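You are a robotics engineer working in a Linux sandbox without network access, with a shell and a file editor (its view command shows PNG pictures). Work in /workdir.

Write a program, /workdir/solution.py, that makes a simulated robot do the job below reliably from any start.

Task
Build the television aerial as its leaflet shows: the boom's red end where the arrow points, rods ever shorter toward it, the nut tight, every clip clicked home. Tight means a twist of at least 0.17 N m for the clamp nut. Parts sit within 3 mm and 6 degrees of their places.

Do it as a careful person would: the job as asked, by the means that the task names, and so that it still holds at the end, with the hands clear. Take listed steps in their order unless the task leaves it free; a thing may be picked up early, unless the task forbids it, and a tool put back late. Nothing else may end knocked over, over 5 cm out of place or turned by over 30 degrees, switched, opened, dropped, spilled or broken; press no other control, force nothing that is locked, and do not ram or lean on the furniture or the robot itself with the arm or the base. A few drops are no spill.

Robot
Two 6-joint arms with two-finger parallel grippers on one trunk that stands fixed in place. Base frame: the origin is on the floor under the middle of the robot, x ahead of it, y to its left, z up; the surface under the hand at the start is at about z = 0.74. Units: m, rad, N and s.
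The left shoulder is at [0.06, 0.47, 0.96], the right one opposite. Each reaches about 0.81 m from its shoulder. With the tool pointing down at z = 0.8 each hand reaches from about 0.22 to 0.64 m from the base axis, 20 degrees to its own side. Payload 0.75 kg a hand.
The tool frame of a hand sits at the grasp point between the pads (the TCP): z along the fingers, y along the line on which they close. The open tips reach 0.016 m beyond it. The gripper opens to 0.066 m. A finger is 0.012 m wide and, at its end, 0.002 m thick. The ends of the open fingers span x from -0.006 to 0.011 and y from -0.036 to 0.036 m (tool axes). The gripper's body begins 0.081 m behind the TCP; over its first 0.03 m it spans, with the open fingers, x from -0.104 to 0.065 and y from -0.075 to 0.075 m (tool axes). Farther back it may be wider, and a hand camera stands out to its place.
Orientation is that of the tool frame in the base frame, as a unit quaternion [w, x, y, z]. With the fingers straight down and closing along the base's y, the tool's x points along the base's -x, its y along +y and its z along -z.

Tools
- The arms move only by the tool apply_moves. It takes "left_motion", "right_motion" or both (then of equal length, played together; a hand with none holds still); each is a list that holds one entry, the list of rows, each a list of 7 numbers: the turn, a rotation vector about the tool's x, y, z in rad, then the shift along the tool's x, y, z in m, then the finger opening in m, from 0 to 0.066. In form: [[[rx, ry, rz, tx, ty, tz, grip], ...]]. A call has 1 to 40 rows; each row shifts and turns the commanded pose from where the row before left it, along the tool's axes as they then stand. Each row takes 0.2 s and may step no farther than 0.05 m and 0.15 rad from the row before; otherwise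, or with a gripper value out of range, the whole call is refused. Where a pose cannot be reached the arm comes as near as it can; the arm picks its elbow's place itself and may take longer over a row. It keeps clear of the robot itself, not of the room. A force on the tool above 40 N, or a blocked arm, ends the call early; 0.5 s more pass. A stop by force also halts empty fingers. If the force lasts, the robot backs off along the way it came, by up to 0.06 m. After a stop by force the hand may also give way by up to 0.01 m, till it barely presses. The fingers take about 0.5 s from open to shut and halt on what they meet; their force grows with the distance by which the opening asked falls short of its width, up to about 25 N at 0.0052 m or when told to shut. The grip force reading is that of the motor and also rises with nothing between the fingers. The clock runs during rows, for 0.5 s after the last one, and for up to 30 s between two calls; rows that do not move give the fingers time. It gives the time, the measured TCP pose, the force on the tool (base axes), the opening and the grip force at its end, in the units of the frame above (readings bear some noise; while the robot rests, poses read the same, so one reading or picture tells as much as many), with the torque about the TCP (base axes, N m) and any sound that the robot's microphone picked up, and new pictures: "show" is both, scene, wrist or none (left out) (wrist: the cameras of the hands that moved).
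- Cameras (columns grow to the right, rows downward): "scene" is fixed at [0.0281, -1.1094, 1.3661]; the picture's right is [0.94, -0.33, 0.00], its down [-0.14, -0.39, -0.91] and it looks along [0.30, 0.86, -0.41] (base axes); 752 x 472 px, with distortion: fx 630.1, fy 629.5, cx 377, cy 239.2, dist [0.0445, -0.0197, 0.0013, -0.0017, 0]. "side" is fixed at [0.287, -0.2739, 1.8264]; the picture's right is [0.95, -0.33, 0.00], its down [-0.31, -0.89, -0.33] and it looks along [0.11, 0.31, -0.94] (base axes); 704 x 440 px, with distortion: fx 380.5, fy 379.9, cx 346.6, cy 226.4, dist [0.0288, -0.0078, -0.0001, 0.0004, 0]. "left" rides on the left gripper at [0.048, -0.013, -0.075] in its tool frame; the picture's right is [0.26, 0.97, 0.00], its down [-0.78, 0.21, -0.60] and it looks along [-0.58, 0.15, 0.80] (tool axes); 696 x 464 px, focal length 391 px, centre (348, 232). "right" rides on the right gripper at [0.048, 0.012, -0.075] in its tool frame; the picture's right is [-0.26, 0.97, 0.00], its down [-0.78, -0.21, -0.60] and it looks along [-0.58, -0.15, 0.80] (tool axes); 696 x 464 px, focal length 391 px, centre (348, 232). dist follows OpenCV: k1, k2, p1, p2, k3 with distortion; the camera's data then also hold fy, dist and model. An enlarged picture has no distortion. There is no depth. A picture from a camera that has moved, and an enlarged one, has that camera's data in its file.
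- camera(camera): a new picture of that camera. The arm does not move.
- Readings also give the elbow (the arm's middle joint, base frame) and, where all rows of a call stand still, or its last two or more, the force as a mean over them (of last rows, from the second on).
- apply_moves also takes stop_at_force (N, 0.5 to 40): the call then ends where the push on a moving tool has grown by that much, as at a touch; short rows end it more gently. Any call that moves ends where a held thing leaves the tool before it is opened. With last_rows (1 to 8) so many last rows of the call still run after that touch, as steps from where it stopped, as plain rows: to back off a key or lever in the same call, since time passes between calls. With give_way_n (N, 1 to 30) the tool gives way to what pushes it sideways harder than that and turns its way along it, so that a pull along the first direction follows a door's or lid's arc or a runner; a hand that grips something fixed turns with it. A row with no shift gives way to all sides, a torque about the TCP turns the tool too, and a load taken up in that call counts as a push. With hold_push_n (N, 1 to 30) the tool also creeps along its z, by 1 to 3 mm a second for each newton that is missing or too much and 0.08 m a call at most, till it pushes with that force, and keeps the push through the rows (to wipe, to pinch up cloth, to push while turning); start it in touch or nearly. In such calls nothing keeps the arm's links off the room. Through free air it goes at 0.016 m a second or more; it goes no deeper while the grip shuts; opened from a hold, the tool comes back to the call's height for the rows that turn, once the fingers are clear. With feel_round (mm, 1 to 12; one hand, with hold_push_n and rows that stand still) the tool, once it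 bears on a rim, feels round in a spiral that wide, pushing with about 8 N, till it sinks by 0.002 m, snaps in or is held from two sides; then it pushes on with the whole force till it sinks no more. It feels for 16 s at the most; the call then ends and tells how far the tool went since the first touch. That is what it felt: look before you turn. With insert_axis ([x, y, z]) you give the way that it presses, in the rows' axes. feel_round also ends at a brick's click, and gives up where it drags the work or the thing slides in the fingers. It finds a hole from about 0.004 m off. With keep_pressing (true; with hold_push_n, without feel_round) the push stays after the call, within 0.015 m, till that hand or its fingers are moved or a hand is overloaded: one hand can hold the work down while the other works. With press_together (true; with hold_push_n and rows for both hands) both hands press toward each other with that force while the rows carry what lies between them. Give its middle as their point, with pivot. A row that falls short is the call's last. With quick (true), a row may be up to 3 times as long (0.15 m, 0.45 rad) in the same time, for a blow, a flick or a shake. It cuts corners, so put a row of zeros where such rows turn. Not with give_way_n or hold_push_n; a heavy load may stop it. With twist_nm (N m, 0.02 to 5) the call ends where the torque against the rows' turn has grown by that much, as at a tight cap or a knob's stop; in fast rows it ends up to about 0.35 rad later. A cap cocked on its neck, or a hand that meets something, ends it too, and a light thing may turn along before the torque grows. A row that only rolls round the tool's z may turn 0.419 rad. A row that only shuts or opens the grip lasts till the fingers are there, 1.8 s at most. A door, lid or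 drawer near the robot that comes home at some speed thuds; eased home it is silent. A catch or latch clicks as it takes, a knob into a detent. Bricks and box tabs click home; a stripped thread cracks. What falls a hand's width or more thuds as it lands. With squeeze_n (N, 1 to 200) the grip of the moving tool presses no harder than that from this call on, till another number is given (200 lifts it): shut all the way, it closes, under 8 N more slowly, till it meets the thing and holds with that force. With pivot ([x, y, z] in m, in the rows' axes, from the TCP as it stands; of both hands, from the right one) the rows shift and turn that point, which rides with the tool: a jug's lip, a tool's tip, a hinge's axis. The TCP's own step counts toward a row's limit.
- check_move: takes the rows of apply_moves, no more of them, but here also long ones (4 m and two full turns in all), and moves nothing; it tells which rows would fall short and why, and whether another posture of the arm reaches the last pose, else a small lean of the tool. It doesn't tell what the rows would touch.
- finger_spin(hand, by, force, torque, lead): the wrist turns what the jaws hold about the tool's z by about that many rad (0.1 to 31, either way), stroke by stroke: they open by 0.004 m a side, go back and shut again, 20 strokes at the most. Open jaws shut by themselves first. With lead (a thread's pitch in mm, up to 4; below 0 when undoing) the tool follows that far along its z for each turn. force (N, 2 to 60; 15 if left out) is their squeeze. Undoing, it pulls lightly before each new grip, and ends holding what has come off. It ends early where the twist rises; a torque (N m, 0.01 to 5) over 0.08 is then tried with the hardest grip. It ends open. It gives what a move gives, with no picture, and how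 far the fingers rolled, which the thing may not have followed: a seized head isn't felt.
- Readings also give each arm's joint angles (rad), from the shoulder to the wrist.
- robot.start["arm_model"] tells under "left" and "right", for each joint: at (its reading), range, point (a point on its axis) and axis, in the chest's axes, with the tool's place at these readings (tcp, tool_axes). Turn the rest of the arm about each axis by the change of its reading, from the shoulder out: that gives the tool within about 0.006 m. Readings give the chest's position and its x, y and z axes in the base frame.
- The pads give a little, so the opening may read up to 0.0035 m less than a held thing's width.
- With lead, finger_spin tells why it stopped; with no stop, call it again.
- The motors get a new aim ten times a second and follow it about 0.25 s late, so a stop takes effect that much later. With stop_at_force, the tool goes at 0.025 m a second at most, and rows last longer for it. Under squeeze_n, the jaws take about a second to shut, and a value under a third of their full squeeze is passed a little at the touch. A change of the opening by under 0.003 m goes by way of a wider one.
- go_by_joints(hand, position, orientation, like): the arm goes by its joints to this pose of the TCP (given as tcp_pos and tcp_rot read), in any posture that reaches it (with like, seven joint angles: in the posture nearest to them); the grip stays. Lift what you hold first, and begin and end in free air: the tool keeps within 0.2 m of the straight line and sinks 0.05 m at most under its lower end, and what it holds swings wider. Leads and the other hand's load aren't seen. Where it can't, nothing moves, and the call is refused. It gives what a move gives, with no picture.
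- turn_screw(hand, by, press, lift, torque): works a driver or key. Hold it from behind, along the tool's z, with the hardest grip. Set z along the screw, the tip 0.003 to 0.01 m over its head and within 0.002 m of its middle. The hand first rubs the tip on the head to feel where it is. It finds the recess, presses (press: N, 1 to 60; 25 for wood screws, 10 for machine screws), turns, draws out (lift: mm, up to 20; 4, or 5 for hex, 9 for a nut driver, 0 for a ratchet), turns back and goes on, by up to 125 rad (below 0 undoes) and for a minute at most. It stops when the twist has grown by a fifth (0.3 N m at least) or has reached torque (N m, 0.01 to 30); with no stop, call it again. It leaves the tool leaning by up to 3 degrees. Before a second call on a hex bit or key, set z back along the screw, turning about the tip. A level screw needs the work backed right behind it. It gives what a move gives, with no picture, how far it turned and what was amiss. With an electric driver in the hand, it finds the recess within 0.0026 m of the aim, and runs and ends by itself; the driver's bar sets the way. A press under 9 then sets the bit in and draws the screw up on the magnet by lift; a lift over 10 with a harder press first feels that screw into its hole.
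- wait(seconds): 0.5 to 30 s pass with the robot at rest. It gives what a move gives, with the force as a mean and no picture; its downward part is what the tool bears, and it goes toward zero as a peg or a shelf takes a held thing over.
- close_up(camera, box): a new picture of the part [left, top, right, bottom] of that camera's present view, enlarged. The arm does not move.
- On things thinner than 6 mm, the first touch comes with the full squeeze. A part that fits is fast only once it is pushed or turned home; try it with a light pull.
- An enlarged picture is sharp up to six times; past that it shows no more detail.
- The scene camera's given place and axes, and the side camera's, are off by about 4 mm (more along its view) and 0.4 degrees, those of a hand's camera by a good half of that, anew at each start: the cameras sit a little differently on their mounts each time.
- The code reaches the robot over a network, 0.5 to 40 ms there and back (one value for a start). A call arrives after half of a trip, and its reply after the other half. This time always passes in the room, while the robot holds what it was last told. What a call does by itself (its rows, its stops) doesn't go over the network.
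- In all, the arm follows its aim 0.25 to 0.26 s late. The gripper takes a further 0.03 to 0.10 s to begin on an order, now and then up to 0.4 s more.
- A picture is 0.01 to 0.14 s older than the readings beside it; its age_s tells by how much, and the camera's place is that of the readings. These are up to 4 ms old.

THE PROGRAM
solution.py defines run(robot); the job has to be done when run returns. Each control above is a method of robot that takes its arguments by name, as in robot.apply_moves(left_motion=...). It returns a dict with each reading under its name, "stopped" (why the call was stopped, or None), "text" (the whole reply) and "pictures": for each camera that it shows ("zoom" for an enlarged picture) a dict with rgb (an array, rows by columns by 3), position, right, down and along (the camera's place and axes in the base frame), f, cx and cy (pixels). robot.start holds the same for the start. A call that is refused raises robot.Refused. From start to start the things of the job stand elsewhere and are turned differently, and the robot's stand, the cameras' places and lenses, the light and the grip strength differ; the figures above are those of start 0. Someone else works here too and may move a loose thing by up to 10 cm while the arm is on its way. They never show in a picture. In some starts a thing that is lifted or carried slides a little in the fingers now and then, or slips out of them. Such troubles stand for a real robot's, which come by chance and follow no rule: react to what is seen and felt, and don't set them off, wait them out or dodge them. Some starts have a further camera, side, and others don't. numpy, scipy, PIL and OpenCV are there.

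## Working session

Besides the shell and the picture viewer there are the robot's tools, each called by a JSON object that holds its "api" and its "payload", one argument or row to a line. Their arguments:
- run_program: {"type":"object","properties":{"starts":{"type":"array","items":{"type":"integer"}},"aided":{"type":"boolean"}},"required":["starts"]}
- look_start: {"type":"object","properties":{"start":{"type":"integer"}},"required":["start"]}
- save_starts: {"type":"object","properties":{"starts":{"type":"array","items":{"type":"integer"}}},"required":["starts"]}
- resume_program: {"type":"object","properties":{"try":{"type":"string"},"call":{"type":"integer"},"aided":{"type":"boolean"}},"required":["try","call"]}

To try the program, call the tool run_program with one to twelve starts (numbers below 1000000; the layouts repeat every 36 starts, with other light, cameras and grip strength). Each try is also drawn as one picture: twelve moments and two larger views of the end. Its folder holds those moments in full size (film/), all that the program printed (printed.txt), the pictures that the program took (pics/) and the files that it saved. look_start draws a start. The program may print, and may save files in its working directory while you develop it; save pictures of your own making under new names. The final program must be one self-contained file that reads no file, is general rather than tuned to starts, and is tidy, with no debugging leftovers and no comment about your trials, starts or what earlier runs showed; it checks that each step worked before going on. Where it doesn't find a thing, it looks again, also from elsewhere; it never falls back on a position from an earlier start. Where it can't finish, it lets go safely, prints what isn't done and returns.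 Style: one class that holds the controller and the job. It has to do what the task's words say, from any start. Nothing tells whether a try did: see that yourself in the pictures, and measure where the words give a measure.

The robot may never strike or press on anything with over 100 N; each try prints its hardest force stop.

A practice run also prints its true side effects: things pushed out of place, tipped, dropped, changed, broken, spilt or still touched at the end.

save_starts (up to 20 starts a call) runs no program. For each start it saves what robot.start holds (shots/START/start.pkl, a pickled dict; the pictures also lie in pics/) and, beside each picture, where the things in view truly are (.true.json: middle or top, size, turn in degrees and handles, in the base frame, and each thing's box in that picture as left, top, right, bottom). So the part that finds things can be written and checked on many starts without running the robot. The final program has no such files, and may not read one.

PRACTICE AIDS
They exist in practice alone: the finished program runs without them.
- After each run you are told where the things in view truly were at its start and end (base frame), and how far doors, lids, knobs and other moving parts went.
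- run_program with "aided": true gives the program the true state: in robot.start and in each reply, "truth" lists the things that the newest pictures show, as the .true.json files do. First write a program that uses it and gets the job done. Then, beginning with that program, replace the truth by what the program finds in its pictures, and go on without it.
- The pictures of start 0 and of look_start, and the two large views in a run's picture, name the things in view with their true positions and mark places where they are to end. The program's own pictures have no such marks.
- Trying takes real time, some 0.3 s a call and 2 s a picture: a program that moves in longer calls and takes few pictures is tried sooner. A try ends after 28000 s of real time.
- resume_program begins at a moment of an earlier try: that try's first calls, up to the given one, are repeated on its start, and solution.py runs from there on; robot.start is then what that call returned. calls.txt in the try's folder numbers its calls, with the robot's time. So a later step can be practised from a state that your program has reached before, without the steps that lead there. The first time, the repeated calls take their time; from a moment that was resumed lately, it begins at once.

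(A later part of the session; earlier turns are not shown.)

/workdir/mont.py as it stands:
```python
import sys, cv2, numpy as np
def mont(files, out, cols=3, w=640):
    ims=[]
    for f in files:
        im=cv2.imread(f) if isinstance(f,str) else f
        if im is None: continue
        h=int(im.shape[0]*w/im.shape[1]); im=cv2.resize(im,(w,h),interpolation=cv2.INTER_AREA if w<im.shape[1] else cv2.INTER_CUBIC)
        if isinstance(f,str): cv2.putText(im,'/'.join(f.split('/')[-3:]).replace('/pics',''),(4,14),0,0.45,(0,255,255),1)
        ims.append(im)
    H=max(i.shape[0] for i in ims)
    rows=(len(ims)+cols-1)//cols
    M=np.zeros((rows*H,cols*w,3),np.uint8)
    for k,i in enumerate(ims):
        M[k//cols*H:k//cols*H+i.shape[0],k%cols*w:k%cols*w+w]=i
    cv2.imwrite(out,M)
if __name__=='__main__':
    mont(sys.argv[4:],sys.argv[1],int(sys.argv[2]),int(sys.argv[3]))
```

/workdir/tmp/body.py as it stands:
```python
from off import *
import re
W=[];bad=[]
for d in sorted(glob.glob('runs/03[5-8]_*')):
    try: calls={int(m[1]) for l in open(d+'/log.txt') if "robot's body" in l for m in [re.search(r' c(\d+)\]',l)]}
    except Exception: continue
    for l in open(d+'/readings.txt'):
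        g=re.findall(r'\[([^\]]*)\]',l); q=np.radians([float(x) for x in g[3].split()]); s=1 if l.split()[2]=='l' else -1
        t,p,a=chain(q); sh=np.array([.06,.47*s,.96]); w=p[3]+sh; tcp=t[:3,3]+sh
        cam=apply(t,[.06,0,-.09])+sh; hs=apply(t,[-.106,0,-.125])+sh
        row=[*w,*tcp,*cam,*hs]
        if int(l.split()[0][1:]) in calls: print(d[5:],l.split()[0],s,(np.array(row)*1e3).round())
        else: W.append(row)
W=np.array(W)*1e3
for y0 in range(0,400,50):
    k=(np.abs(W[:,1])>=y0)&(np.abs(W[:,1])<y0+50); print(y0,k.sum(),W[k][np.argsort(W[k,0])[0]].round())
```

```bash
cd /workdir && export OMP_NUM_THREADS=1 && cat body.py && python3 body.py | tail -40; cat tplan.py; cat rep.sh
```

```text
from off import *
import re
PC=np.vstack(PALM.corners)
for d in sorted(glob.glob('runs/03[6-8]_*')+glob.glob('runs/044_*')):
    try: calls={int(m[1]) for l in open(d+'/log.txt') if "robot's body" in l for m in [re.search(r' c(\d+)\]',l)]}
    except Exception: continue
    last=None
    for l in open(d+'/readings.txt'):
        c=int(l.split()[0][1:])
        if c not in calls and not ('044_start9' in d and c==302): continue
        g=re.findall(r'\[([^\]]*)\]',l); q=np.radians([float(x) for x in g[3].split()]); s=1 if l.split()[2]=='l' else -1
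        t,p,a=chain(q); sh=np.array([.06,.47*s,.96]); w=p[3]+sh; P=apply(t,PC)+sh
        if last is not None and np.abs(w-last).max()<.006: continue
        last=w; k=np.argmin(P[:,0]+P[:,2]); k2=np.argmin(P[:,0]); r=np.hypot(*(P-sh)[:,:2].T)
        print(d[5:],c,s,'wrist',(w*1e3).round(),'low',(P[k]*1e3).round(),'near',(P[k2]*1e3).round(),'r %.0f z %.0f'%(r.min()*1e3,P[r.argmin(),2]*1e3))
036_start11 29 -1 wrist [146. -16. 918.] low [173. -39. 799.] near [123.  19. 891.] r 417 z 832
036_start14 28 1 wrist [144.  -9. 919.] low [175. -25. 801.] near [121.  27. 894.] r 429 z 841
036_start6 230 1 wrist [147.  -3. 899.] low [181.  13. 782.] near [124. -39. 873.] r 443 z 814
036_start6 234 1 wrist [142.  -9. 916.] low [172. -42. 801.] near [119. -44. 890.] r 447 z 831
038_start1 599 1 wrist [141. 135. 969.] low [171. 157. 822.] near [112. 168. 946.] r 289 z 876
038_start11 29 -1 wrist [148. -14. 919.] low [173. -37. 800.] near [125.  21. 892.] r 418 z 832
038_start6 226 1 wrist [146.  -3. 900.] low [177. -36. 785.] near [123. -38. 874.] r 442 z 816
038_start6 230 1 wrist [141.  -6. 911.] low [172. -37. 795.] near [119. -41. 884.] r 442 z 827
038_start6 475 1 wrist [195.  85. 923.] low [143. 168. 852.] near [143. 168. 852.] r 277 z 875
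038_start6 489 1 wrist [232.   9. 941.] low [151.  76. 835.] near [138.  53. 878.] r 365 z 865
044_start8 426 -1 wrist [ 219. -342. 1005.] low [ 146. -362.  878.] near [ 130. -398.  945.] r 99 z 901
044_start8 441 -1 wrist [ 192. -306.  978.] low [ 178. -341.  838.] near [ 149. -331.  976.] r 133 z 859
044_start8 458 -1 wrist [ 234. -354.  968.] low [ 168. -359.  835.] near [ 154. -339.  878.] r 138 z 883
044_start8 476 -1 wrist [ 190. -304.  980.] low [ 176. -339.  840.] near [ 147. -329.  978.] r 132 z 918
044_start8 479 -1 wrist [ 181. -312.  974.] low [ 163. -353.  836.] near [ 138. -379.  879.] r 115 z 859
044_start9 302 1 wrist [182. -27. 941.] low [199.   2. 799.] near [153.   7. 919.] r 455 z 847
044_start9 303 1 wrist [179. -22. 956.] low [197.   9. 815.] near [149.  10. 935.] r 447 z 864
"""offline dry run of the planner on found layouts"""
from off import *
from tfind import survey_of
def dry(s,verbose=True):
    r=f'runs/033_start{s}'; r=r if os.path.isdir(r) else f'runs/018_start{s}'
    S=pickle.load(open(r+'/state.pkl','rb')); B=Off.__new__(Off); B.parts=make_parts(); B.fixtures=make_fixtures(); B.arms=S['arms']
    B.table,P=pickle.load(open(f'tmp/found{s}.pkl','rb'))
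    for n,p in {**B.parts,**B.fixtures}.items(): p.pose=P[n]
    for f in B.fixtures.values(): f.pose=frame([*f.pose[:2,3],B.table],turn(Z*heading(f.pose)))
    B.station=(P['pink mat'][1,3]+P['cream mat'][1,3])/2; out=[]; t0=time.time()
    def d(part,p): return '%s:%s%.0f(%.0f,%.0f)'%(part.name.split()[0],p.arm.hand[0],p.cost,np.degrees(np.pi-tilt(part.pose@p.grip.tool)),np.degrees(np.pi-tilt(p.goal@p.grip.tool)))+('' if p.rest is None and part.base else '->%.0f,%.0f,%.0f'%(p.goal[0,3]*1e3,p.goal[1,3]*1e3,np.degrees(heading(p.goal))))
    try:
        site=B.sites()[0][0]; out.append('st %.0f site %.0f %.0f %.0f foot %.0f %.0f %.0f |'%(B.station*1e3,*site[:2,3]*1e3,np.degrees(heading(site)),*P['foot'][:2,3]*1e3,np.degrees(heading(P['foot']))))
        for i in range(14):
            st=B.foot_step()
            if not st: break
            part,p=st; out.append(d(part,p)); B.put(part,p.goal if p.rest is None else p.rest); part.shifts+=1
        out.append('| %.0fs |'%(time.time()-t0))
        for part in list(B.parts.values())[1:]:
            if part.pose is None: out.append(part.name+' MISSING'); continue
            for i in range(5):
                mv,p=B.route(part)
                if p.rest is not None or p.cost>8 or verbose: out.append(d(mv,p))
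                if p.rest is None: part.fitting=inverse(B.parts[part.base].pose)@p.goal; B.put(part,p.goal); break
                B.put(mv,p.rest); mv.shifts+=1
            else: out.append('LOOP'); break
    except RuntimeError as e: out.append('ERR '+str(e))
    print(s,'%.0fs'%(time.time()-t0),' '.join(out),flush=True); return B
if __name__=='__main__':
    for s in sys.argv[1:]: dry(int(s),len(sys.argv)==2)
#!/bin/bash
# rep.sh RUN : short report of a batch
for d in runs/$1_*; do echo "== $d $(tail -1 $d/log.txt | cut -c1-70) done:$(grep -c DONE $d/log.txt) sights:$(grep -c sight $d/log.txt)"; grep "TROUBLE\|pop\|thud\|crack\|press\|Error\|MISSING \['\|stopped\|torques" $d/log.txt | grep -v "torque grew" | cut -c1-150 | head -${2:-12}; done
```

```bash
cd /workdir && cat src/57_find.py src/58_search.py; ls runs/044_start8 | head -20
```

```text
    # ---------------------------------------------------------- finding parts

    def plan_view(self, views, height):
        """The views merged into one picture of the bench from above, sharp at this height, and one of their edges."""
        total, count = np.zeros((*BENCH.shape[:2], 4), np.float32), np.zeros(BENCH.shape[:2], np.float32)
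        for view in views:
            pixels = np.float32(self.project(view, BENCH + Z * height))
            inside = cv2.erode(self.free_mask(view), np.ones((7, 7)), borderValue=0)
            weight = cv2.remap(cv2.blur(inside, (15, 15)) * (inside > 0), pixels, None, cv2.INTER_LINEAR) / 255
            weight = np.float32(weight / ((BENCH + Z * height - view.camera[:3, 3]) ** 2).sum(2) ** 2)
            layers = np.dstack([self.colours(view), cv2.blur(self.edges(view).max(0), (3, 3))])
            total += weight[..., None] * cv2.remap(layers, pixels, None, cv2.INTER_LINEAR)
            count += weight
        total /= np.maximum(count, 1e-3)[..., None]
        edges = total[..., 3] / 255
        return Record(picture=total[..., :3].copy(), edges=edges, known=count > 1, threaded=self.threaded(edges))

    @staticmethod
    def threaded(edges):
        """How much each place looks like a plain block with a rod coming out on both sides."""
        def along(first, last, aside=0):
            kernel = np.zeros((53, 53), np.float32)
            cv2.line(kernel, *(np.int32(26.5 + axes @ [length, aside]) for length in (first, last)), 1)
            return cv2.filter2D(edges, -1, kernel / kernel.sum())

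        best = np.zeros_like(edges)
        for angle in np.linspace(0, np.pi, 30, endpoint=False):
            axes = turn(Z * angle)[:2, :2]
            around = np.maximum(along(-3, 3), (along(-24, 24, 6) + along(-24, 24, -6)) / 2)
            best = np.maximum(best, np.minimum(along(8, 24), along(-8, -24)) - around)
        return best

    @staticmethod
    def spots(mark, plans, allowed):
        """Places where the paint of a landmark stands out, the most striking first."""
        size, best = mark.size / CELL, np.zeros(BENCH.shape[:2], np.float32)
        for plan in plans:
            like = likeness(plan.picture, mark.paint, True) * plan.known
            blurred = cv2.GaussianBlur(np.log(plan.picture + 20), None, size / 3)
            xx, yy, xy = (cv2.Sobel(blurred, -1, *order) * size ** 2 / 4 for order in ((2, 0), (0, 2), (1, 1)))
            blob = np.sqrt(np.maximum((xx * yy - xy ** 2).sum(2), 0)).clip(0, 0.6)
            inner, outer = (cv2.GaussianBlur(like, None, size * share) for share in (0.3, 0.9))
            striking = np.maximum(inner - outer, 0) + inner * blob
            if mark.on_rod:
                striking = striking / 4 + inner * cv2.GaussianBlur(plan.threaded, None, 1) * 4
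            best = np.maximum(best, striking)
        best *= allowed
        peaks = np.argwhere((best == cv2.dilate(best, np.ones((9, 9)))) & (best > 0.05))
        return BENCH[tuple(peaks[np.argsort(-best[tuple(peaks.T)])].T)]

    def edges(self, view):
        """For each of eight directions, how much each pixel is on an edge that faces that way."""
        if "edges" not in view.cache:
            image = cv2.GaussianBlur(self.colours(view), None, 0.7)
            across, down = (cv2.Sobel(image, -1, *order) / 4 for order in ((1, 0), (0, 1)))
            a, b, c = ((first * second).mean(2) for first, second in ((across, across), (down, down), (across, down)))
            strength = np.hypot(a - b, 2 * c)
            merit = strength / (strength + image.mean(2) + 20)
            angle = np.arctan2(2 * c, a - b)
            view.cache["edges"] = np.uint8([255 * merit * np.maximum(np.cos(angle - step * np.pi / 4), 0) ** 2
                                            for step in range(8)])
        return view.cache["edges"]

    def edge_maps(self, view, paint):
        """For each direction, how near each pixel is to an edge of this paint."""
        if paint not in view.cache:
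            like = cv2.dilate(likeness(self.colours(view), paint), np.ones((3, 3)))
            maps = [cv2.blur(cv2.dilate(np.uint8(edges * like), np.ones((3, 3))), (3, 3)) for edges in self.edges(view)]
            view.cache[paint] = np.where(self.free_mask(view), maps, BLANK).astype(np.uint8)
        return view.cache[paint]

    def scan(self, shape, poses, shifts, views):
        """How well the silhouette of a shape meets edges, at each of these poses with each of these shifts."""
        along = shape.end - shape.start
        lengths = np.linalg.norm(along, axis=1) * np.sqrt(PAINT_TRUST[shape.paint])
        edges = np.flatnonzero(lengths > 0.0012)
        middles, scores = (shape.start + shape.end)[edges] / 2, np.zeros((len(poses), len(shifts)))
        axes, places = poses[:, :3, :3], poses[:, :3, 3]
        for view in views:
            eyes = np.einsum("nji,nj->ni", axes, view.camera[:3, 3] - places)
            first, second = (eyes @ normals[edges].T > (normals[edges] * middles).sum(1)
                             for normals in (shape.first, shape.second))
            which, edge = np.nonzero((first != second) | (first & shape.flat[edges]))
            points = np.einsum("nij,nj->ni", axes[which], middles[edge]) + places[which]
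            pixels = self.project(view, points)
            run = self.project(view, points + np.einsum("nij,nj->ni", axes[which], along[edges[edge]]) * 0.1) - pixels
            weights = np.linalg.norm(run, axis=1) * 10 * np.sqrt(PAINT_TRUST[shape.paint[edges[edge]]])
            direction = np.round(np.arctan2(run[:, 0], -run[:, 1]) * 8 / np.pi).astype(int) % 8
            middle = np.median(points, axis=0)
            offsets = np.round(self.project(view, middle + shifts) - self.project(view, middle)).astype(int)
            inside = np.all((pixels + offsets.min(0) > 0) & (pixels + offsets.max(0) < view.size - 1), axis=1)
            width, height = view.size
            index = (direction * height + np.round(pixels[:, 1]).astype(int)) * width + np.round(pixels[:, 0]).astype(int)
            for paint in np.unique(shape.paint):
                chosen = np.flatnonzero(inside & (shape.paint[edges[edge]] == paint))
                values = self.edge_maps(view, paint).ravel()[index[chosen, None] + offsets @ [1, width]]
                totals = csr_matrix((weights[chosen], (which[chosen], np.arange(len(chosen)))), (len(poses), len(chosen)))
                scores += totals @ (values - np.float32(BLANK))
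        return scores / 255

    def best_views(self, views, point, count=4):
        """The views that show a point most clearly."""
        def worth(view):
            around = self.project(view, point + 0.015 * np.array([X, Y, -X, -Y, 0 * Z]))
            free = cv2.remap(self.free_mask(view), np.float32(around)[None], None, cv2.INTER_NEAREST).mean() / 255
            return free ** 2 / np.linalg.norm(point - view.camera[:3, 3]) * (free > 0.5)

        return [view for view in sorted(views, key=worth, reverse=True)[:count] if worth(view)]

    def guesses(self, part, shape, spot, scene):
        """The likeliest poses of a part with its landmark near a spot, for each way that it can lie, with scores."""
        step = min(0.005 / np.linalg.norm(shape.skin[:, :2] - part.landmark.point[:2], axis=1).max(), 0.2)
        reach = np.arange(-part.landmark.reach, part.landmark.reach + 0.001, 0.0025)
        shifts = np.array([(x, y, z) for x in reach for y in reach for z in scene.floors])
        views, found = self.best_views(scene.views, spot + Z * (self.table + 0.015), 3), []
        for up in (Z, *part.sides, *part.slants):
            resting, poses = turn(upright(up)), []
            level = self.table - (shape.skin @ resting[2]).min()
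            span = 2 * np.pi / len(part.turns) if abs(up[2]) == 1 else 2 * np.pi
            for angle in np.linspace(0, span, int(span / step) + 1, endpoint=False):
                axes = turn(Z * angle) @ resting
                poses.append(frame((spot - axes @ part.landmark.point) * [1, 1, 0] + Z * level, axes))
            scores = self.scan(shape, np.array(poses), shifts, views)
            found += self.distinct([(row.max(), shifted(pose, shifts[row.argmax()]))
                                    for pose, row in zip(poses, scores)], 2)
        return found

    @staticmethod
    def distinct(guesses, count):
        """The best few of these scored poses that differ from each other."""
        found = []
        for score, pose in sorted(guesses, key=lambda guess: -guess[0]):
            if all(np.linalg.norm(difference(pose, other) / np.repeat([0.008, 0.3], 3)) > 1 for _, other in found):
                found.append((score, pose))
                if len(found) == count:
                    break
        return found

    @staticmethod
    def lying_weight(part, pose, shift, lean, yaw):
        """The weight of the pose of a part that lies on the bench. The boom lies flat on its long faces."""
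        weight = weight_of(shift, [lean, lean, yaw])
        weight[3:, 3:] += (part.name == "boom") * np.outer(pose[:3, 0], pose[:3, 0]) / 0.005 ** 2
        return weight

    def refine(self, part, shape, pose, views):
        """Fits a guess, lying level or aslant, and says how much of the pictures that explains."""
        around, results = self.bodies(*self.family(part)), []
        views = views if shape.radius > 0.1 else self.best_views(views, apply(pose, shape.centre), 5)
        for lean, reaches in ((0.15, (8, 6, 4, 3)), (0.004, (6, 4, 3)))[:1 + (np.linalg.norm(lean_of(pose)) < 0.01)]:
            found = self.fit(shape, pose, views, self.lying_weight(part, pose, 0.004, lean, 0.15), around, reaches)
            found.merit = (1.1 if lean < 0.1 else 1) * (found.met.sum() - 0.2 * found.shown.sum())
            results.append(found)
        return max(results, key=lambda found: found.merit)

    def scene_of(self, views, floors=FLOORS):
        """Views, the heights at which things may lie in them, and their plan views at such heights."""
        plans = [self.plan_view(views, self.table + floor + 0.009) for floor in floors]
        return Record(views=views, floors=floors, plans=plans)

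    def has_its_colour(self, part, pose, views):
        """Whether the block of a rod has its own colour, rather than that of another rod."""
        point = apply(pose, part.landmark.point)
        paints = [other.landmark.paint for other in self.parts.values() if other.landmark.on_rod]
        patches = [cv2.getRectSubPix(view.rgb, (5, 5), self.project(view, point).tolist()) * self.gain(view)
                   for view in self.best_views(views, point)]
        votes = likeness(np.reshape(patches, (-1, 1, 3)), paints).sum(0)
        return paints[votes.argmax()] == part.landmark.paint

    def right_way_up(self, part, pose):
        """The boom looks the same upside down. On its side, it has tumbled off its cradle with its top ahead."""
        if part.name != "boom" or tilt(pose) < 0.8:
            return pose
        lay_on_side = part.pose is not None and tilt(part.pose) > 0.8
        ahead = part.pose[:3, 2] if lay_on_side else (pose - self.fixtures["cradle"].pose)[:3, 3]
        return pose if pose[:3, 2] @ ahead > 0 else pose @ frame(Z * part.shape.high[2], turn(X * np.pi))

    def find(self, part, scene, allowed, seeds=(), effort=1):
        """Looks for a part in the allowed cells and at the seeds, notes its pose and says whether it is there."""
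        shape, allowed = self.whole_shape(part), np.uint8(allowed)
        for view in scene.views:
            view.cache = {key: kept for key, kept in view.cache.items() if isinstance(key, str) or key in shape.paint}
        for other in self.parts.values():
            if other.pose is not None and other.name not in [member.name for member in self.family(part)]:
                points = apply(other.pose, other.shape.skin)
                is_floor = other.base is None and PLATE in scene.floors
                allowed[cells_of(points[points[:, 2] > self.table + PLATE + 0.005] if is_floor else points)] = 0
        for mirage in part.mirages:
            allowed[np.linalg.norm((BENCH - mirage)[..., :2], axis=2) < 0.02] = 0
        spots = self.spots(part.landmark, scene.plans, cv2.erode(allowed, np.ones((3, 3))))
        guesses = [guess for spot in (*seeds, *spots[:part.landmark.tries * effort])
                   for guess in self.guesses(part, shape, spot * [1, 1, 0], scene)
                   if not part.landmark.on_rod or self.has_its_colour(part, guess[1], scene.views)]
        guesses = self.distinct(guesses, 8 + 4 * effort)
        results = [self.refine(part, shape, pose, scene.views) for score, pose in guesses if score > 0.4 * guesses[0][0]]
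        self.found = (spots, guesses, results)  #DEV
        others = [apply(pose, other.centre) for other, pose in self.bodies(*self.family(part), *self.fixtures.values())]
        best = max((found for found in results if found.score > part.landmark.score and all(
            np.linalg.norm(apply(found.pose, part.shape.centre) - centre) > 0.01 for centre in others)),
            key=lambda found: found.merit, default=None)
        if best:
            self.note('find', part, best, np.zeros(1))  #DEV
            self.put(part, self.right_way_up(part, best.pose))
            part.lost = False
        return best is not None

    def find_fixture(self, fixture, scene):
        """Finds a board by its paint and its outline."""
        plan, shape, guesses = scene.plans[0], fixture.shape, []
        logs = np.log(plan.picture + 8) - PAINT_TABLE[shape.paint[0], :3]
        like = np.exp(-(logs.mean(2) / 0.35) ** 2 - (logs.std(2) / 0.05) ** 2) * plan.known
        for angle in np.radians(np.arange(-20, 20.5)):
            inside, outline = np.zeros((2, 201, 201), np.float32)
            corners = shape.high * [(1, 1, 0), (-1, 1, 0), (-1, -1, 0), (1, -1, 0)] @ turn(Z * angle).T
            corners = np.int32(corners[:, 1::-1] / CELL + 100.5)
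            cv2.fillConvexPoly(inside, corners, 1)
            cv2.polylines(outline, [corners], True, 1, 2)
            response = (cv2.filter2D(like, -1, inside) * cv2.filter2D(plan.edges.clip(0, 0.3), -1, outline)
                        * (BENCH[..., 0] < 0.6))
            place = BENCH[np.unravel_index(response.argmax(), response.shape)]
            guesses.append((response.max(), frame(place + Z * self.table, turn(Z * angle))))
        found = self.fit(shape, max(guesses, key=lambda guess: guess[0])[1], scene.views,
                         weight_of([0.006, 0.006, 0.002], [0.004, 0.004, 0.03]), self.bodies(fixture), (12, 8, 5, 3))
        self.note('fixture', fixture, found, np.zeros(1))  #DEV
        self.found = found  #DEV
        if found.score > 0.35:
            fixture.pose = frame([*found.pose[:2, 3], self.table], turn(Z * heading(found.pose)))

    def zone(self):
        """The cells of the bench that belong to this job, up to the leaflet."""
        x, y = BENCH[..., 0], np.abs(BENCH[..., 1] - self.station)
        return (y < 0.49) & (x < np.where(y < 0.23, 0.68, 0.78))

    def find_bench(self, scene):
        """Finds the foot, and with it the height of the bench, and the fixtures; says whether all are there."""
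        foot, fixtures = self.parts["foot"], self.fixtures
        if foot.pose is None and not any(self.find(foot, scene, self.zone(), effort=effort) for effort in (1, 4)):
            return False
        self.table = foot.pose[2, 3]
        for fixture in fixtures.values():
            if fixture.pose is None:
                self.find_fixture(fixture, scene)
        if any(fixture.pose is None for fixture in fixtures.values()):
            return False
        self.station = (fixtures["pink mat"].pose[1, 3] + fixtures["cream mat"].pose[1, 3]) / 2
        return True

    def find_parts(self, scene):
        """Looks for each part that is missing: first on its own side of the bench, then all over."""
        bar = apply(self.fixtures["pink mat"].pose, [-0.124, 0, 0])
        missing = [part for part in self.parts.values() if part.pose is None]
        for part in sorted(missing, key=lambda part: (part.landmark.on_rod, -part.shape.radius)):
            side = 0 if part.name == "boom" else 1 if "director" in part.name else -1
            usual = self.zone() & (side * (BENCH[..., 1] - self.station) > -0.13) & (part.name != "washer")
            if not self.find(part, scene, usual, [bar] * (part.name == "washer")):
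                self.find(part, scene, self.zone(), effort=4)
        washer, mat = self.parts["washer"], self.fixtures["pink mat"]
        if washer.pose is not None and np.linalg.norm((washer.pose[:3, 3] - bar)[:2]) < 0.005:
            mat.pose = shifted(mat.pose, (washer.pose[:3, 3] - bar) * [1, 1, 0])

    def look_over(self):
        """Calibrates the arms and finds everything, looking again from elsewhere for what is missing."""
        views = self.survey()
        self.calibrate(views)
        for turned in (0.7, -0.5, None):
            scene = self.scene_of(views)
            if self.find_bench(scene):
                self.find_parts(scene)
                if turned is None or all(part.pose is not None for part in self.parts.values()):
                    return
            if turned is not None:
                views = self.survey(0.0, turned)
        raise RuntimeError("the foot, the mats and the cradle are not all to be seen")

    def look_around(self, point, ways):
        """Views of the places around a point, with the hand that is nearer to it."""
        arm = min(self.arms.values(), key=lambda arm: np.linalg.norm(arm.shoulder - point))
        facing, views = np.arctan2(*(point - arm.shoulder)[1::-1]), []
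        for ahead, aside, yaw, lean in ways:
            target = (point + turn(Z * facing) @ [ahead, aside, 0]) * [1, 1, 0] + Z * self.table
            goal = self.viewpoint(arm, target, 0.27, facing + yaw, lean)
            goal = shifted(goal, Z * max(self.top() + 0.05 - goal[2, 3], 0))
            self.travel(arm, goal, OPEN, show="wrist")
            views.append(self.latest_view(arm))
        return views

    def search(self, part):
        """Looks for a part around where it was last, then over the whole bench."""
        floors = (*FLOORS, PLATE) if part.base else FLOORS[:1]
        self.sited &= part.base is not None
        if part.pose is not None:
            last, seat = apply(part.pose, part.landmark.point), self.home(part, self.parts["foot"].pose)
            views = self.look_around(last, CLOSE_LOOKS)
            if part.fitting is not None and self.sits_home(part, views):
                part.lost = False
                return
            part.fitting, self.tight = None, self.tight and part.name != "nut"
            was_at_seat = part.base is not None and bool(np.linalg.norm((part.pose - seat)[:3, 3]) < 0.05)
            scene = self.scene_of(views, (*floors, *[seat[2, 3] - self.table] * was_at_seat))
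            near = np.linalg.norm((BENCH - last)[..., :2], axis=2) < 0.13 + part.shape.radius
            if self.find(part, scene, near & self.zone(), [last], effort=2):
                return
            part.mirages.append(last)
        for turned in (0.3, -0.5):
            for arm in self.arms.values():
                self.park(arm)
            scene = self.scene_of(self.survey(max(self.top() - self.table - 0.08, 0), turned), floors)
            if self.find(part, scene, self.zone(), effort=4):
                return
            part.mirages.clear()
        raise RuntimeError(f"the {part.name} is nowhere to be seen")
calls.txt
film
film.png
fits
log.txt
pics
printed.txt
readings.txt
solution.py
state.pkl
states
views
```

```bash
cd /workdir && export OMP_NUM_THREADS=1 && grep -n "TROUBLE\|shift\|seat \|stopped\|gripped\|slid \|thud" runs/044_start8/log.txt | cut -c1-170 | head -90; cat exp/devbase.py
```

```text
28:[39.7 c15] shift dipole right 0.299 [ 510.1 -477.3  745.6] -150
32:[79.2 c20] gripped dipole 41.9 43 28.3
38:[90.8 c28] shift red director left 2.14 [307.3 -78.7 745.6] 0.403
43:[105.5 c34] gripped red director 10.9 12 28.7
49:[123.2 c43] shift orange director right 1.88 [ 384.2 -353.2  737.6] 150
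56:[140.8 c51] gripped orange director 10.9 12 29.2
62:[154.6 c59] shift purple director left 2.77 [455.9 122.3 745.6] 120
66:[167.5 c64] gripped purple director 10.9 12 28.3
72:[185.9 c73] shift foot right 0.648 [405.  -70.  737.6] 90
78:[203.7 c80] gripped foot 23.7 24 29.4
80:[211.2 c81] slid [-5.5  5.7 -2.8  5.5 -3.1 14.8]
81:[212.9 c82] slid [-4.4  4.9 -2.3  4.2  1.  10.3]
85:[217.5 c86] seat knob right 1.71 [ 11.9   2.5 -99.3]
89:[226.7 c90] gripped knob 20.8 22 29.3
109:[245.4 c105] seat boom right 0.954 [  -1.6    0.3 -100. ]
114:[254.7 c110] gripped boom 14.7 15 28.4
142:[279.1 c130] seat washer right 1.79 [  -0.2    0.  -100. ]
146:[287.3 c134] gripped washer 10.6 12 28.8
171:[303.6 c151] seat nut right 0.976 [  8.4  10.1 -99.1]
176:[316.1 c156] gripped nut 19.5 22 28.9
244:[561.8 c273]    ROBOT ['stopped in row 35 (right hand): the torque grew by the amount asked; the commanded pose is now the measured one']
255:[589.7 c291] seat red director right 0.416 [  -0.4   -0.8 -100. ]
261:[601.7 c297] gripped red director 10.9 12 29
287:[623.0 c316] shift brown director left 1.68 [281.2  71.1 737.6] -180
294:[643.1 c324] gripped brown director 10.9 12 29.4
300:[655.5 c332] seat brown director right 0.93 [ 12.5   0.4 -99.2]
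306:[670.6 c339] gripped brown director 10.9 12 29
344:[708.8 c369] seat orange director right 0.902 [ 12.1   0.2 -99.3]
347:[714.8 c371] TROUBLE the orange director is not where it was
350:[727.3 c376] shift orange director right 2.95 [ 533.3 -227.1  737.6] 150
354:[745.2 c380] gripped orange director 4.5 6 28.9
358:[751.3 c383]    slid orange director 0.0269 0.0674
360:[751.3 c383] TROUBLE the orange director is not in the fingers as it should be
363:[763.6 c390] TROUBLE the orange director is not where it was
366:[778.8 c395] shift orange director right 12.1 [ 334.8 -428.5  745.6] -29.6
370:[800.3 c399]    ROBOT ['stopped in row 4 (right hand): the force on the tool passed its limit at 48 N (the readings are from after the stop); the commanded pose is no
371:[800.3 c399] TROUBLE the arm was stopped: stopped in row 4 (right hand): the force on the tool passed its limit at 48 N (the readings are from after the stop); the co
373:[800.3 c399] shift orange director right 12.1 [ 334.8 -428.5  745.6] 0.403
378:[817.0 c404]    ROBOT ['stopped in row 4 (right hand): the force on the tool passed its limit at 40 N (the readings are from after the stop); the commanded pose is no
379:[817.0 c404] TROUBLE the arm was stopped: stopped in row 4 (right hand): the force on the tool passed its limit at 40 N (the readings are from after the stop); the co
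381:[817.0 c404] shift orange director right 12.7 [ 309.6 -428.7  747. ] 0.403
388:[831.7 c411] gripped orange director 4.5 6 29.3
392:[839.5 c414]    slid orange director 0.411 0.475
395:[845.9 c419] TROUBLE the orange director is not where it was
398:[859.8 c424] shift orange director right 14.9 [ 309.8 -453.8  747. ] 30.4
411:[886.9 c432] gripped orange director 0 6 23
412:[890.5 c435] TROUBLE the fingers did not close on the orange director
415:[906.2 c440] shift orange director right 15.5 [ 334.9 -453.5  746.3] 30.4
428:[923.6 c447] gripped orange director 0 6 22.5
429:[927.3 c450] TROUBLE the fingers did not close on the orange director
432:[940.5 c455] shift orange director right 16.4 [ 309.8 -453.8  747. ] 30.4
442:[1013.9 c467] gripped orange director 0 6 22.9
444:[1017.5 c470] TROUBLE the fingers did not close on the orange director
447:[1032.3 c475] shift orange director right 17 [ 334.9 -453.5  746.3] 30.4
460:[1049.7 c482] gripped orange director 0 6 21.1
462:[1053.3 c485] TROUBLE the fingers did not close on the orange director
import fcntl, gc, ctypes, resource, pickle, time, os, traceback
np.set_printoptions(precision=1, suppress=True, linewidth=220)
MUTABLE = ('pose', 'fitting', 'source', 'lost', 'shifts', 'spoiled', 'mirages')
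MAXT, MAXREAL = 14, 3600
class Enough(Exception): pass
class Dev(AerialBuilder):
    def __init__(self, robot, state=None):
        self.logf = open('log.txt', 'w'); self.nview = 0; self.t0 = time.time(); self.truth = {}; self.nfit = 0; self.restored = state is not None
        for d in ('views', 'fits', 'states'): os.makedirs(d, exist_ok=True)
        if state is None: return super().__init__(robot)
        self.robot = robot; self.sited, self.sound, self.loose_place, self.clicks = False, None, np.zeros(3), 0; self.parts = make_parts()
        S = pickle.load(open(state, 'rb')); self.fixtures = make_fixtures()
        for n, d in S.pop('parts').items(): vars(self.parts[n]).update(d)
        for n, p in S.pop('fixtures').items(): self.fixtures[n].pose = p
        S.setdefault('loose_place', S.pop('pop_place', np.zeros(3))); vars(self).update(S)
        for a in self.arms.values(): a.held = self.parts[a.held] if a.held else None
        self.read(robot.start)
    def calibrate(self, views):
        self.lock = open('/tmp/aerial_lock%d' % (os.getpid() // 3 % 2), 'a'); fcntl.flock(self.lock, fcntl.LOCK_EX)
        super().calibrate(views)
    def look_over(self):
        if not self.restored:
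            try: super().look_over()
            finally: self.found = None; gc.collect(); ctypes.CDLL('libc.so.6').malloc_trim(0); self.lock.close()
            self.say('MISSING', [n for n, p in self.parts.items() if p.pose is None])
    def save(self, tag=''):
        S = {k: getattr(self, k) for k in ('table', 'station', 'tight', 'sited', 'sound', 'loose_place', 'clicks')}
        S['arms'] = {h: Record(**{**vars(a), 'held': a.held.name if a.held else None}) for h, a in self.arms.items()}
        S['parts'] = {n: {k: getattr(p, k) for k in MUTABLE} for n, p in self.parts.items()}
        S['fixtures'] = {n: f.pose for n, f in self.fixtures.items()}
        pickle.dump(S, open('states/%d.pkl' % self.robot._n, 'wb')); pickle.dump(S, open('state.pkl', 'wb')); self.say('SAVED', tag, 'real', int(time.time() - self.t0), 'cpu', int(time.process_time()), 'MB', resource.getrusage(0).ru_maxrss // 1024)
    def seat(self, part, plan):
        super().seat(part, plan); self.say('DONE', part.name)
    troubles = 0
    def say(self, *a):
        self.say0(*a)
        if a[0] == 'TROUBLE': self.troubles += 1
        if a[0] == 'SAVED' and a[1] != 'end' and (self.troubles >= MAXT or time.time() - self.t0 > MAXREAL): raise Enough()
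    def say0(self, *a):
        print('[%s c%d]' % (self.reply.get('time_s'), self.robot._n), *[('%.3g' % x if isinstance(x, float) else x) for x in a], file=self.logf, flush=True)
    def fit(self, shape, pose, views, weight, around=(), reaches=(9, 5, 3), slack=VIEW_SLACK):
        found = super().fit(shape, pose, views, weight, around, reaches, slack)
        found.last = (pose, [getattr(v, 'n', -1) for v in views], weight, reaches, slack)
        return found
    def note(self, what, part, found, step):
        pickle.dump((what, part.name, {n: (p.pose, p.fitting) for n, p in self.parts.items()}, found.last, found), open('fits/%d.pkl' % self.nfit, 'wb'))
        self.say(' f%d' % self.nfit, what, part.name, 'v', found.last[1][-2:], '%.2f of %d' % (found.met[-1] / (found.shown[-1] + 8) if what != 'find' else found.score, found.shown[-1]), step * 1e3); self.nfit += 1
    def read(self, reply):
        super().read(reply)
        with open('readings.txt', 'a') as f:
            for h, a in self.arms.items():
                if not a.parked: print('c%d' % self.robot._n, reply['time_s'], h[0], a.tool[:3, 3] * 1e3, 'F', np.array(reply[h + '_ft_force']), 'T', np.array(reply[h + '_wrist_torque']) * 100, 'q', np.degrees(a.joints), 'w %.1f %.0f' % (a.width * 1e3, reply[h + '_finger_force']), file=f)
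        for t in reply.get('truth', []): self.truth[t['name']] = t
        extra = [l for l in reply['text'].split('\n') if not l.startswith(('left_', 'right_', 'time_s', 'chest', 'stops so far')) and 'joints allow' not in l]
        if extra or reply['stopped']: self.say('   ROBOT', extra or reply['stopped'])
    def view_of(self, arm, picture):
        v = super().view_of(arm, picture); v.n = self.nview; self.nview += 1
        cv2.imwrite('views/%03d.png' % v.n, v.rgb[..., ::-1], [cv2.IMWRITE_PNG_COMPRESSION, 1])
        pickle.dump(dict(hand=arm.hand, joints=v.joints, width=v.width, f=v.f, centre=v.centre, call=self.robot._n), open('views/%03d.pkl' % v.n, 'wb'))
        return v
def at(x, y, z, d): return frame([x, y, z], turn(Z * np.radians(d)))
def whole(robot, state=None):
    B = Dev(robot, state)
    try: B.build()
    except Enough: print('ABORT')
    except Exception: B.say(traceback.format_exc()); print('CRASH')
    B.save('end'); print('troubles', B.troubles)
```

View /workdir/runs/044_start8/film.png

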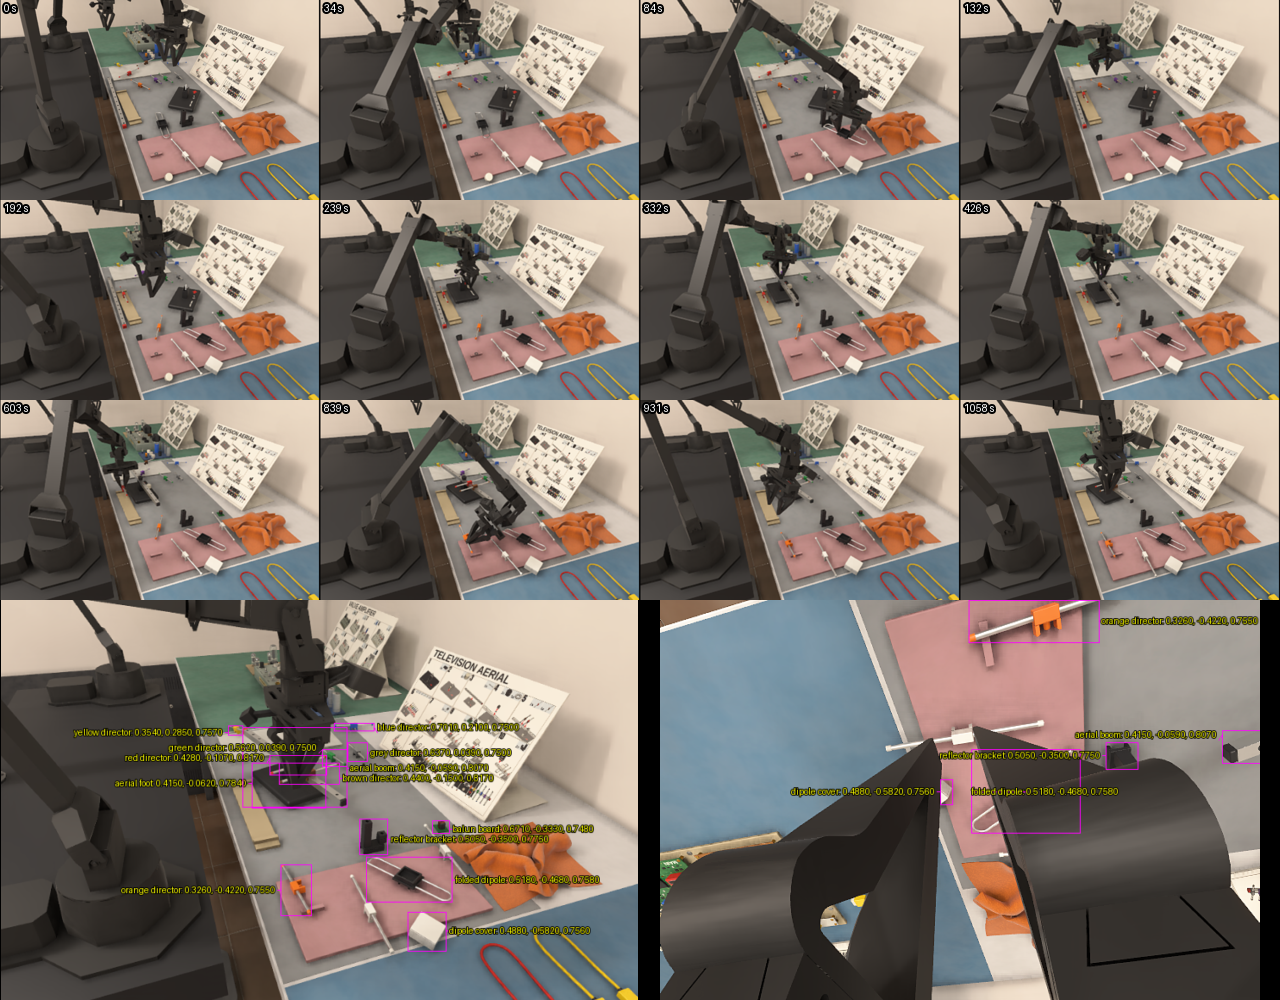

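```bash
cd /workdir && export OMP_NUM_THREADS=1 && sed -n 344,398p runs/044_start8/log.txt | cut -c1-190; grep -E "^c(37[6-9]|38[0-3]|39[5-9]|40[0-4]) " runs/044_start8/readings.txt | cut -c1-170
```

```text
[708.8 c369] seat orange director right 0.902 [ 12.1   0.2 -99.3]
[713.4 c370]  f177 track orange director v [133] 0.58 of 142 [-0.4 -0.4 -0.9 -1.4 -0.2 -0.1]
[714.8 c371]  f178 track orange director v [133, 134] 0.01 of 190 [ 0.   0.4 -0.8  0.3 -0.3  1.5]
[714.8 c371] TROUBLE the orange director is not where it was
[714.8 c371] SAVED  real 880 cpu 53 MB 529
[727.3 c376]  f179 find orange director v [137, 138] 0.63 of 83 [0.]
[727.3 c376] shift orange director right 2.95 [ 533.3 -227.1  737.6] 150
[740.7 c377]  f180 track orange director v [140] 0.58 of 104 [-1.5  0.6 -0.8 -0.8 -0.8  4.5]
[742.1 c378]  f181 track orange director v [140, 141] 0.57 of 149 [ 0.1  0.7 -0.  -1.9  1.4 -0.2]
[744.1 c379]    settle [ 0.   0.6  0.2  4.4  0.2 -2. ]
[745.2 c380] gripped orange director 4.5 6 28.9
[745.2 c380]    off [-0.1 -0.8 -0.1  5.2  0.6 -2.7]
[746.8 c381]  f182 hold orange director v [142] 0.50 of 158 [ 0.6 -0.5  0.3  4.4  5.9 -4.7]
[751.3 c383]  f183 poor hold orange director v [143] 0.03 of 161 [0.]
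[751.3 c383]    slid orange director 0.0269 0.0674
[751.3 c383]  f184 hold orange director v [143] 0.07 of 147 [  -1.6   -0.1    5.7   -0.1 -260.2    0.5]
[751.3 c383] TROUBLE the orange director is not in the fingers as it should be
[751.3 c383] SAVED  real 923 cpu 61 MB 529
[763.6 c390]  f185 track orange director v [144] 0.08 of 100 [  6.7   4.1  -0.6   3.1  -0.4 -41.9]
[763.6 c390] TROUBLE the orange director is not where it was
[763.6 c390] SAVED  real 936 cpu 61 MB 529
[778.8 c395]  f186 find orange director v [145, 149] 0.46 of 145 [0.]
[778.8 c395] shift orange director right 12.1 [ 334.8 -428.5  745.6] -29.6
[795.7 c396]  f187 track orange director v [150] 0.44 of 180 [  0.7  -4.   -1.3  -1.7   0.6 -16.7]
[797.0 c397]  f188 track orange director v [150, 151] 0.51 of 158 [ 3.   0.9 -2.6 -1.9 -0.8  4.8]
[799.1 c398]    settle [ 4.9 -3.9 -7.4 -8.8  6.   1.6]
[800.3 c399]    ROBOT ['stopped in row 4 (right hand): the force on the tool passed its limit at 48 N (the readings are from after the stop); the commanded pose is now the measured one']
[800.3 c399] TROUBLE the arm was stopped: stopped in row 4 (right hand): the force on the tool passed its limit at 48 N (the readings are from after the stop); the commanded pose is now the 
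[800.3 c399] SAVED  real 981 cpu 72 MB 529
[800.3 c399] shift orange director right 12.1 [ 334.8 -428.5  745.6] 0.403
[810.3 c400]  f189 track orange director v [152] 0.48 of 200 [ 0.5  5.7  0.3  4.1 -2.2  1. ]
[812.2 c401]  f190 track orange director v [152, 153] 0.47 of 182 [-0.2 -0.3  0.2  1.5 -2.3  3.2]
[814.2 c402]    settle [  1.2  -2.1  -3.3 -11.7   5.    6.2]
[815.7 c403]    settle [ 0.8 -2.2 -2.9 -4.9  2.5 -5.7]
[817.0 c404]    ROBOT ['stopped in row 4 (right hand): the force on the tool passed its limit at 40 N (the readings are from after the stop); the commanded pose is now the measured one']
[817.0 c404] TROUBLE the arm was stopped: stopped in row 4 (right hand): the force on the tool passed its limit at 40 N (the readings are from after the stop); the commanded pose is now the 
[817.0 c404] SAVED  real 997 cpu 75 MB 529
[817.0 c404] shift orange director right 12.7 [ 309.6 -428.7  747. ] 0.403
[822.6 c405]  f191 track orange director v [154] 0.40 of 189 [ 1.   0.5  0.2 -3.2  4.2  3. ]
[824.0 c406]  f192 track orange director v [154, 155] 0.49 of 234 [-0.6 -2.9 -0.8 -1.2  0.7 -1.2]
[826.0 c407]    settle [-1.6 -0.9 -3.6 -0.8  9.8 -4.6]
[827.5 c408]    settle [-2.3 -0.9 -3.3 -1.9 11.3 -2.3]
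[829.0 c409]    settle [-2.1 -1.  -2.8 -3.   7.6 -3.7]
[830.6 c410]    settle [-2.4 -0.8 -3.  -2.2  9.9 -0.5]
[831.7 c411] gripped orange director 4.5 6 29.3
[831.7 c411]    off [ 1.3  0.9  1.  -2.7  2.5 -6. ]
[833.3 c412]  f193 hold orange director v [156] 0.56 of 75 [ 0.6 -0.2  0.3 -0.1 -1.6 -0.9]
[839.5 c414]  f194 poor hold orange director v [157] 0.41 of 76 [0.]
[839.5 c414]    slid orange director 0.411 0.475
[839.5 c414]  f195 hold orange director v [157] 0.47 of 66 [ -0.5  -0.6   3.8   2.9 -23.9  -3.3]
[845.9 c419]  f196 track orange director v [158] 0.14 of 183 [-0.2  1.6 -0.7 -0.2  0.1 40.1]
[845.9 c419] TROUBLE the orange director is not where it was
[845.9 c419] SAVED  real 1031 cpu 79 MB 529
[859.8 c424]  f197 find orange director v [160, 163] 0.70 of 146 [0.]
[859.8 c424] shift orange director right 14.9 [ 309.8 -453.8  747. ] 30.4
c376 727.3 r [ 320.  -352.9  912.9] F [-9.8 -5.6 -0.9] T [ 16. -29. -10.] q [ 25.6  11.8 108.9   2.8  85.5  -5.9] w 65.9 0
c377 740.7 r [ 360.4 -307.   837.6] F [1.5 0.9 6.2] T [-8. 22.  5.] q [ 24.6   8.7 126.3  13.2  35.7 149.9] w 65.9 0
c378 742.1 r [ 362.3 -303.1  790.1] F [-7.5 -5.2  5. ] T [-1. 25. -2.] q [ 25.2  16.8 126.8  14.   27.5 149.2] w 24.0 0
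c379 744.1 r [ 364.9 -298.4  764.6] F [-6.8 -3.  -1.1] T [ 10. -27.  -7.] q [ 25.9  21.6 126.1  14.2  23.2 149.3] w 24.0 0
c380 745.2 r [ 365.6 -298.2  764.7] F [-1.1 -2.3  1.1] T [-7. 27.  1.] q [ 25.9  21.6 126.1  14.1  23.  149.7] w 4.5 29
c381 746.8 r [ 365.4 -297.9  802.5] F [-0.6 -0.4 -8.4] T [  8. -23.  -7.] q [ 26.1  15.3 125.5  12.3  29.9 152.2] w 4.5 30
c382 750.1 r [ 517.2 -252.2  789.5] F [3.9 2.  5. ] T [-4. 29. -5.] q [ 22.   38.8  85.1  13.1  47.2 142.1] w 4.5 29
c383 751.3 r [ 517.1 -254.2  775.6] F [-10.4  -4.2   4.5] T [-11.  33.   7.] q [ 21.9  40.4  85.2  12.9  45.9 142.1] w 4.5 29
c395 778.8 r [ 321.3 -285.5  913.2] F [-9.3 -7.9 -0.2] T [ 15. -21.  -4.] q [ 36.5  17.4 100.3   2.4  88.4  -6.7] w 65.9 0
c396 795.7 r [ 328.9 -264.2  807.8] F [1.  3.5 4.1] T [-20.   3. -16.] q [  57.8   21.3  127.3  -48.6   48.4 -129.5] w 65.9 0
c397 797.0 r [ 353.5 -286.9  772.1] F [-5.7 -5.6  5.5] T [-20.  -2. -13.] q [  52.    27.7  127.5  -57.    43.5 -123.8] w 13.1 0
c398 799.1 r [ 365.1 -292.1  757.5] F [-17.7  -2.7  19. ] T [30. 25.  9.] q [  49.8   30.6  126.7  -61.2   41.6 -120.7] w 12.5 0
c399 800.3 r [ 371.6 -287.9  758.1] F [-12.2  -5.3  16.5] T [20. 10. 18.] q [  50.5   31.7  126.3  -65.3   42.9 -123. ] w 12.8 0
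c400 810.3 r [ 298.6 -304.9  806.2] F [-4.  -2.7  5. ] T [-18.   0. -12.] q [ 57.5  15.9 136.9 -47.8  45.3  58.3] w 65.9 0
c401 812.2 r [ 332.8 -317.4  773.6] F [-5.4 -5.3  5.9] T [-25.  -8. -12.] q [ 51.6  24.2 135.7 -61.9  41.2  63.1] w 12.8 0
c402 814.2 r [ 342.9 -325.8  757.7] F [-9.7 -1.3 12.6] T [16. 31. 10.] q [ 49.   27.5 135.6 -68.3  39.3  68. ] w 12.8 0
c403 815.7 r [ 343.3 -325.7  757.3] F [-17.1   4.9  19.5] T [-12.  20.  -9.] q [ 49.   27.6 135.6 -68.7  39.3  67.6] w 12.5 0
c404 817.0 r [ 342.8 -325.4  757.5] F [-4.5 -0.6  5.3] T [21. 19. 12.] q [ 49.2  27.7 135.7 -68.8  39.5  68. ] w 12.5 0
```

```bash
cd /workdir && export OMP_NUM_THREADS=1 && python3 off.py runs/044_start8 f182 f184 f186 f188 f190 f192 2>&1 | tail -3; sed -n 1,60p off.py
```

```text
"""offline helper: load dev views, states and fits.  python3 off.py RUN f1 f2 ... draws fits (vN = plain view) to tmp/m.png"""
import pickle, numpy as np, cv2, sys, glob, time, os
import lib; from lib import *
from mont import mont
np.set_printoptions(precision=2, suppress=True, linewidth=200)
class Off(AerialBuilder):
    def say(self,*a): print(*[('%.3g' % x if isinstance(x, float) else x) for x in a])
    def note(self,what,part,found,step): print(what,part.name,found.met.round(),found.shown.round(),step*1e3)
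def rundir(run): return run if os.path.isdir(str(run)) else sorted(glob.glob(f'/workdir/runs/{run}*'))[0]
def builder(run,state=None):
    run=rundir(run); B=Off.__new__(Off); B.parts=make_parts(); B.fixtures=make_fixtures(); B.run=run
    S=pickle.load(open(f'{run}/states/{state}.pkl' if state else f'{run}/state.pkl','rb'))
    for n,d in S.pop('parts').items(): vars(B.parts[n]).update(d)
    for n,p in S.pop('fixtures',{}).items(): B.fixtures[n].pose=p if isinstance(p,np.ndarray) else None
    vars(B).update(S)
    for a in B.arms.values(): a.held=B.parts[a.held] if a.held else None
    return B
def load(B,n):
    d=pickle.load(open(f'{B.run}/views/{n:03d}.pkl','rb')); arm=B.arms[d['hand']]
    arm.joints,arm.width=d['joints'],d['width']
    rgb=cv2.imread(f'{B.run}/views/{n:03d}.png')[...,::-1].copy()
    v=B.view_of(arm,dict(rgb=rgb,f=d['f'],cx=d['centre'][0]+.5,cy=d['centre'][1]+.5)); v.n=n
    return v
def draw(B,v,bodies,occ=(),g=.8,scale=1,im=None,col=(0,255,0)):
    if im is None:
        im=(255*(v.rgb[...,::-1]/255.)**g).astype(np.uint8).copy()
        if scale!=1: im=cv2.resize(im,None,fx=scale,fy=scale,interpolation=cv2.INTER_CUBIC)
    for sh,po in bodies:
        o=B.outline(sh,po,v,5/scale); o=pick(o,~B.hidden(v,o.world,list(bodies)+list(occ)+v.blockers))
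        for p,r in zip((o.pixels+.5)*scale-.5,o.rim): cv2.circle(im,tuple(int(x) for x in np.round(p*16)),10,col if r else (255,255,0),-1,cv2.LINE_AA,4)
    return im
def getfit(B,k):
    what,name,poses,last,found=pickle.load(open(f'{B.run}/fits/{k}.pkl','rb'))
    for n,(p,f) in poses.items(): B.parts[n].pose,B.parts[n].fitting=p,f
    part=B.parts[name]; return what,part,last,found
def showfit(B,k,scale=1,crop=False):
    what,part,last,found=getfit(B,k); v=load(B,last[1][-1])
    if part.pose is None: part.pose=found.pose
    im=draw(B,v,[(B.whole_shape(part),found.seen[-1])],B.bodies(*B.family(part)),scale=scale)
    if crop:
        c=(B.project(v,apply(v.tool,[0.003,0,.015]) if what=='hold' or len(B.family(part))>1 else apply(found.seen[-1],part.shape.centre))*scale).astype(int)
        im=cv2.getRectSubPix(im,(696,464),(float(c[0]),float(c[1])))
    cv2.putText(im,f'f{k} {what} {part.name} v{v.n} {found.met[-1]:.0f}/{found.shown[-1]:.0f}',(4,16),0,.55,(0,255,255),2); return im
if __name__=='__main__':
    B=builder(sys.argv[1]); ims=[]
    for a in sys.argv[2:]:
        ims.append(f'{B.run}/views/{int(a[1:]):03d}.png' if a[0]=='v' else showfit(B,int(a[1:]),3,True) if a[0]=='z' else showfit(B,int(a.lstrip('f'))))
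    mont(ims,'tmp/m.png',2 if len(ims)<5 else 3,696 if len(ims)<5 else 600)
```

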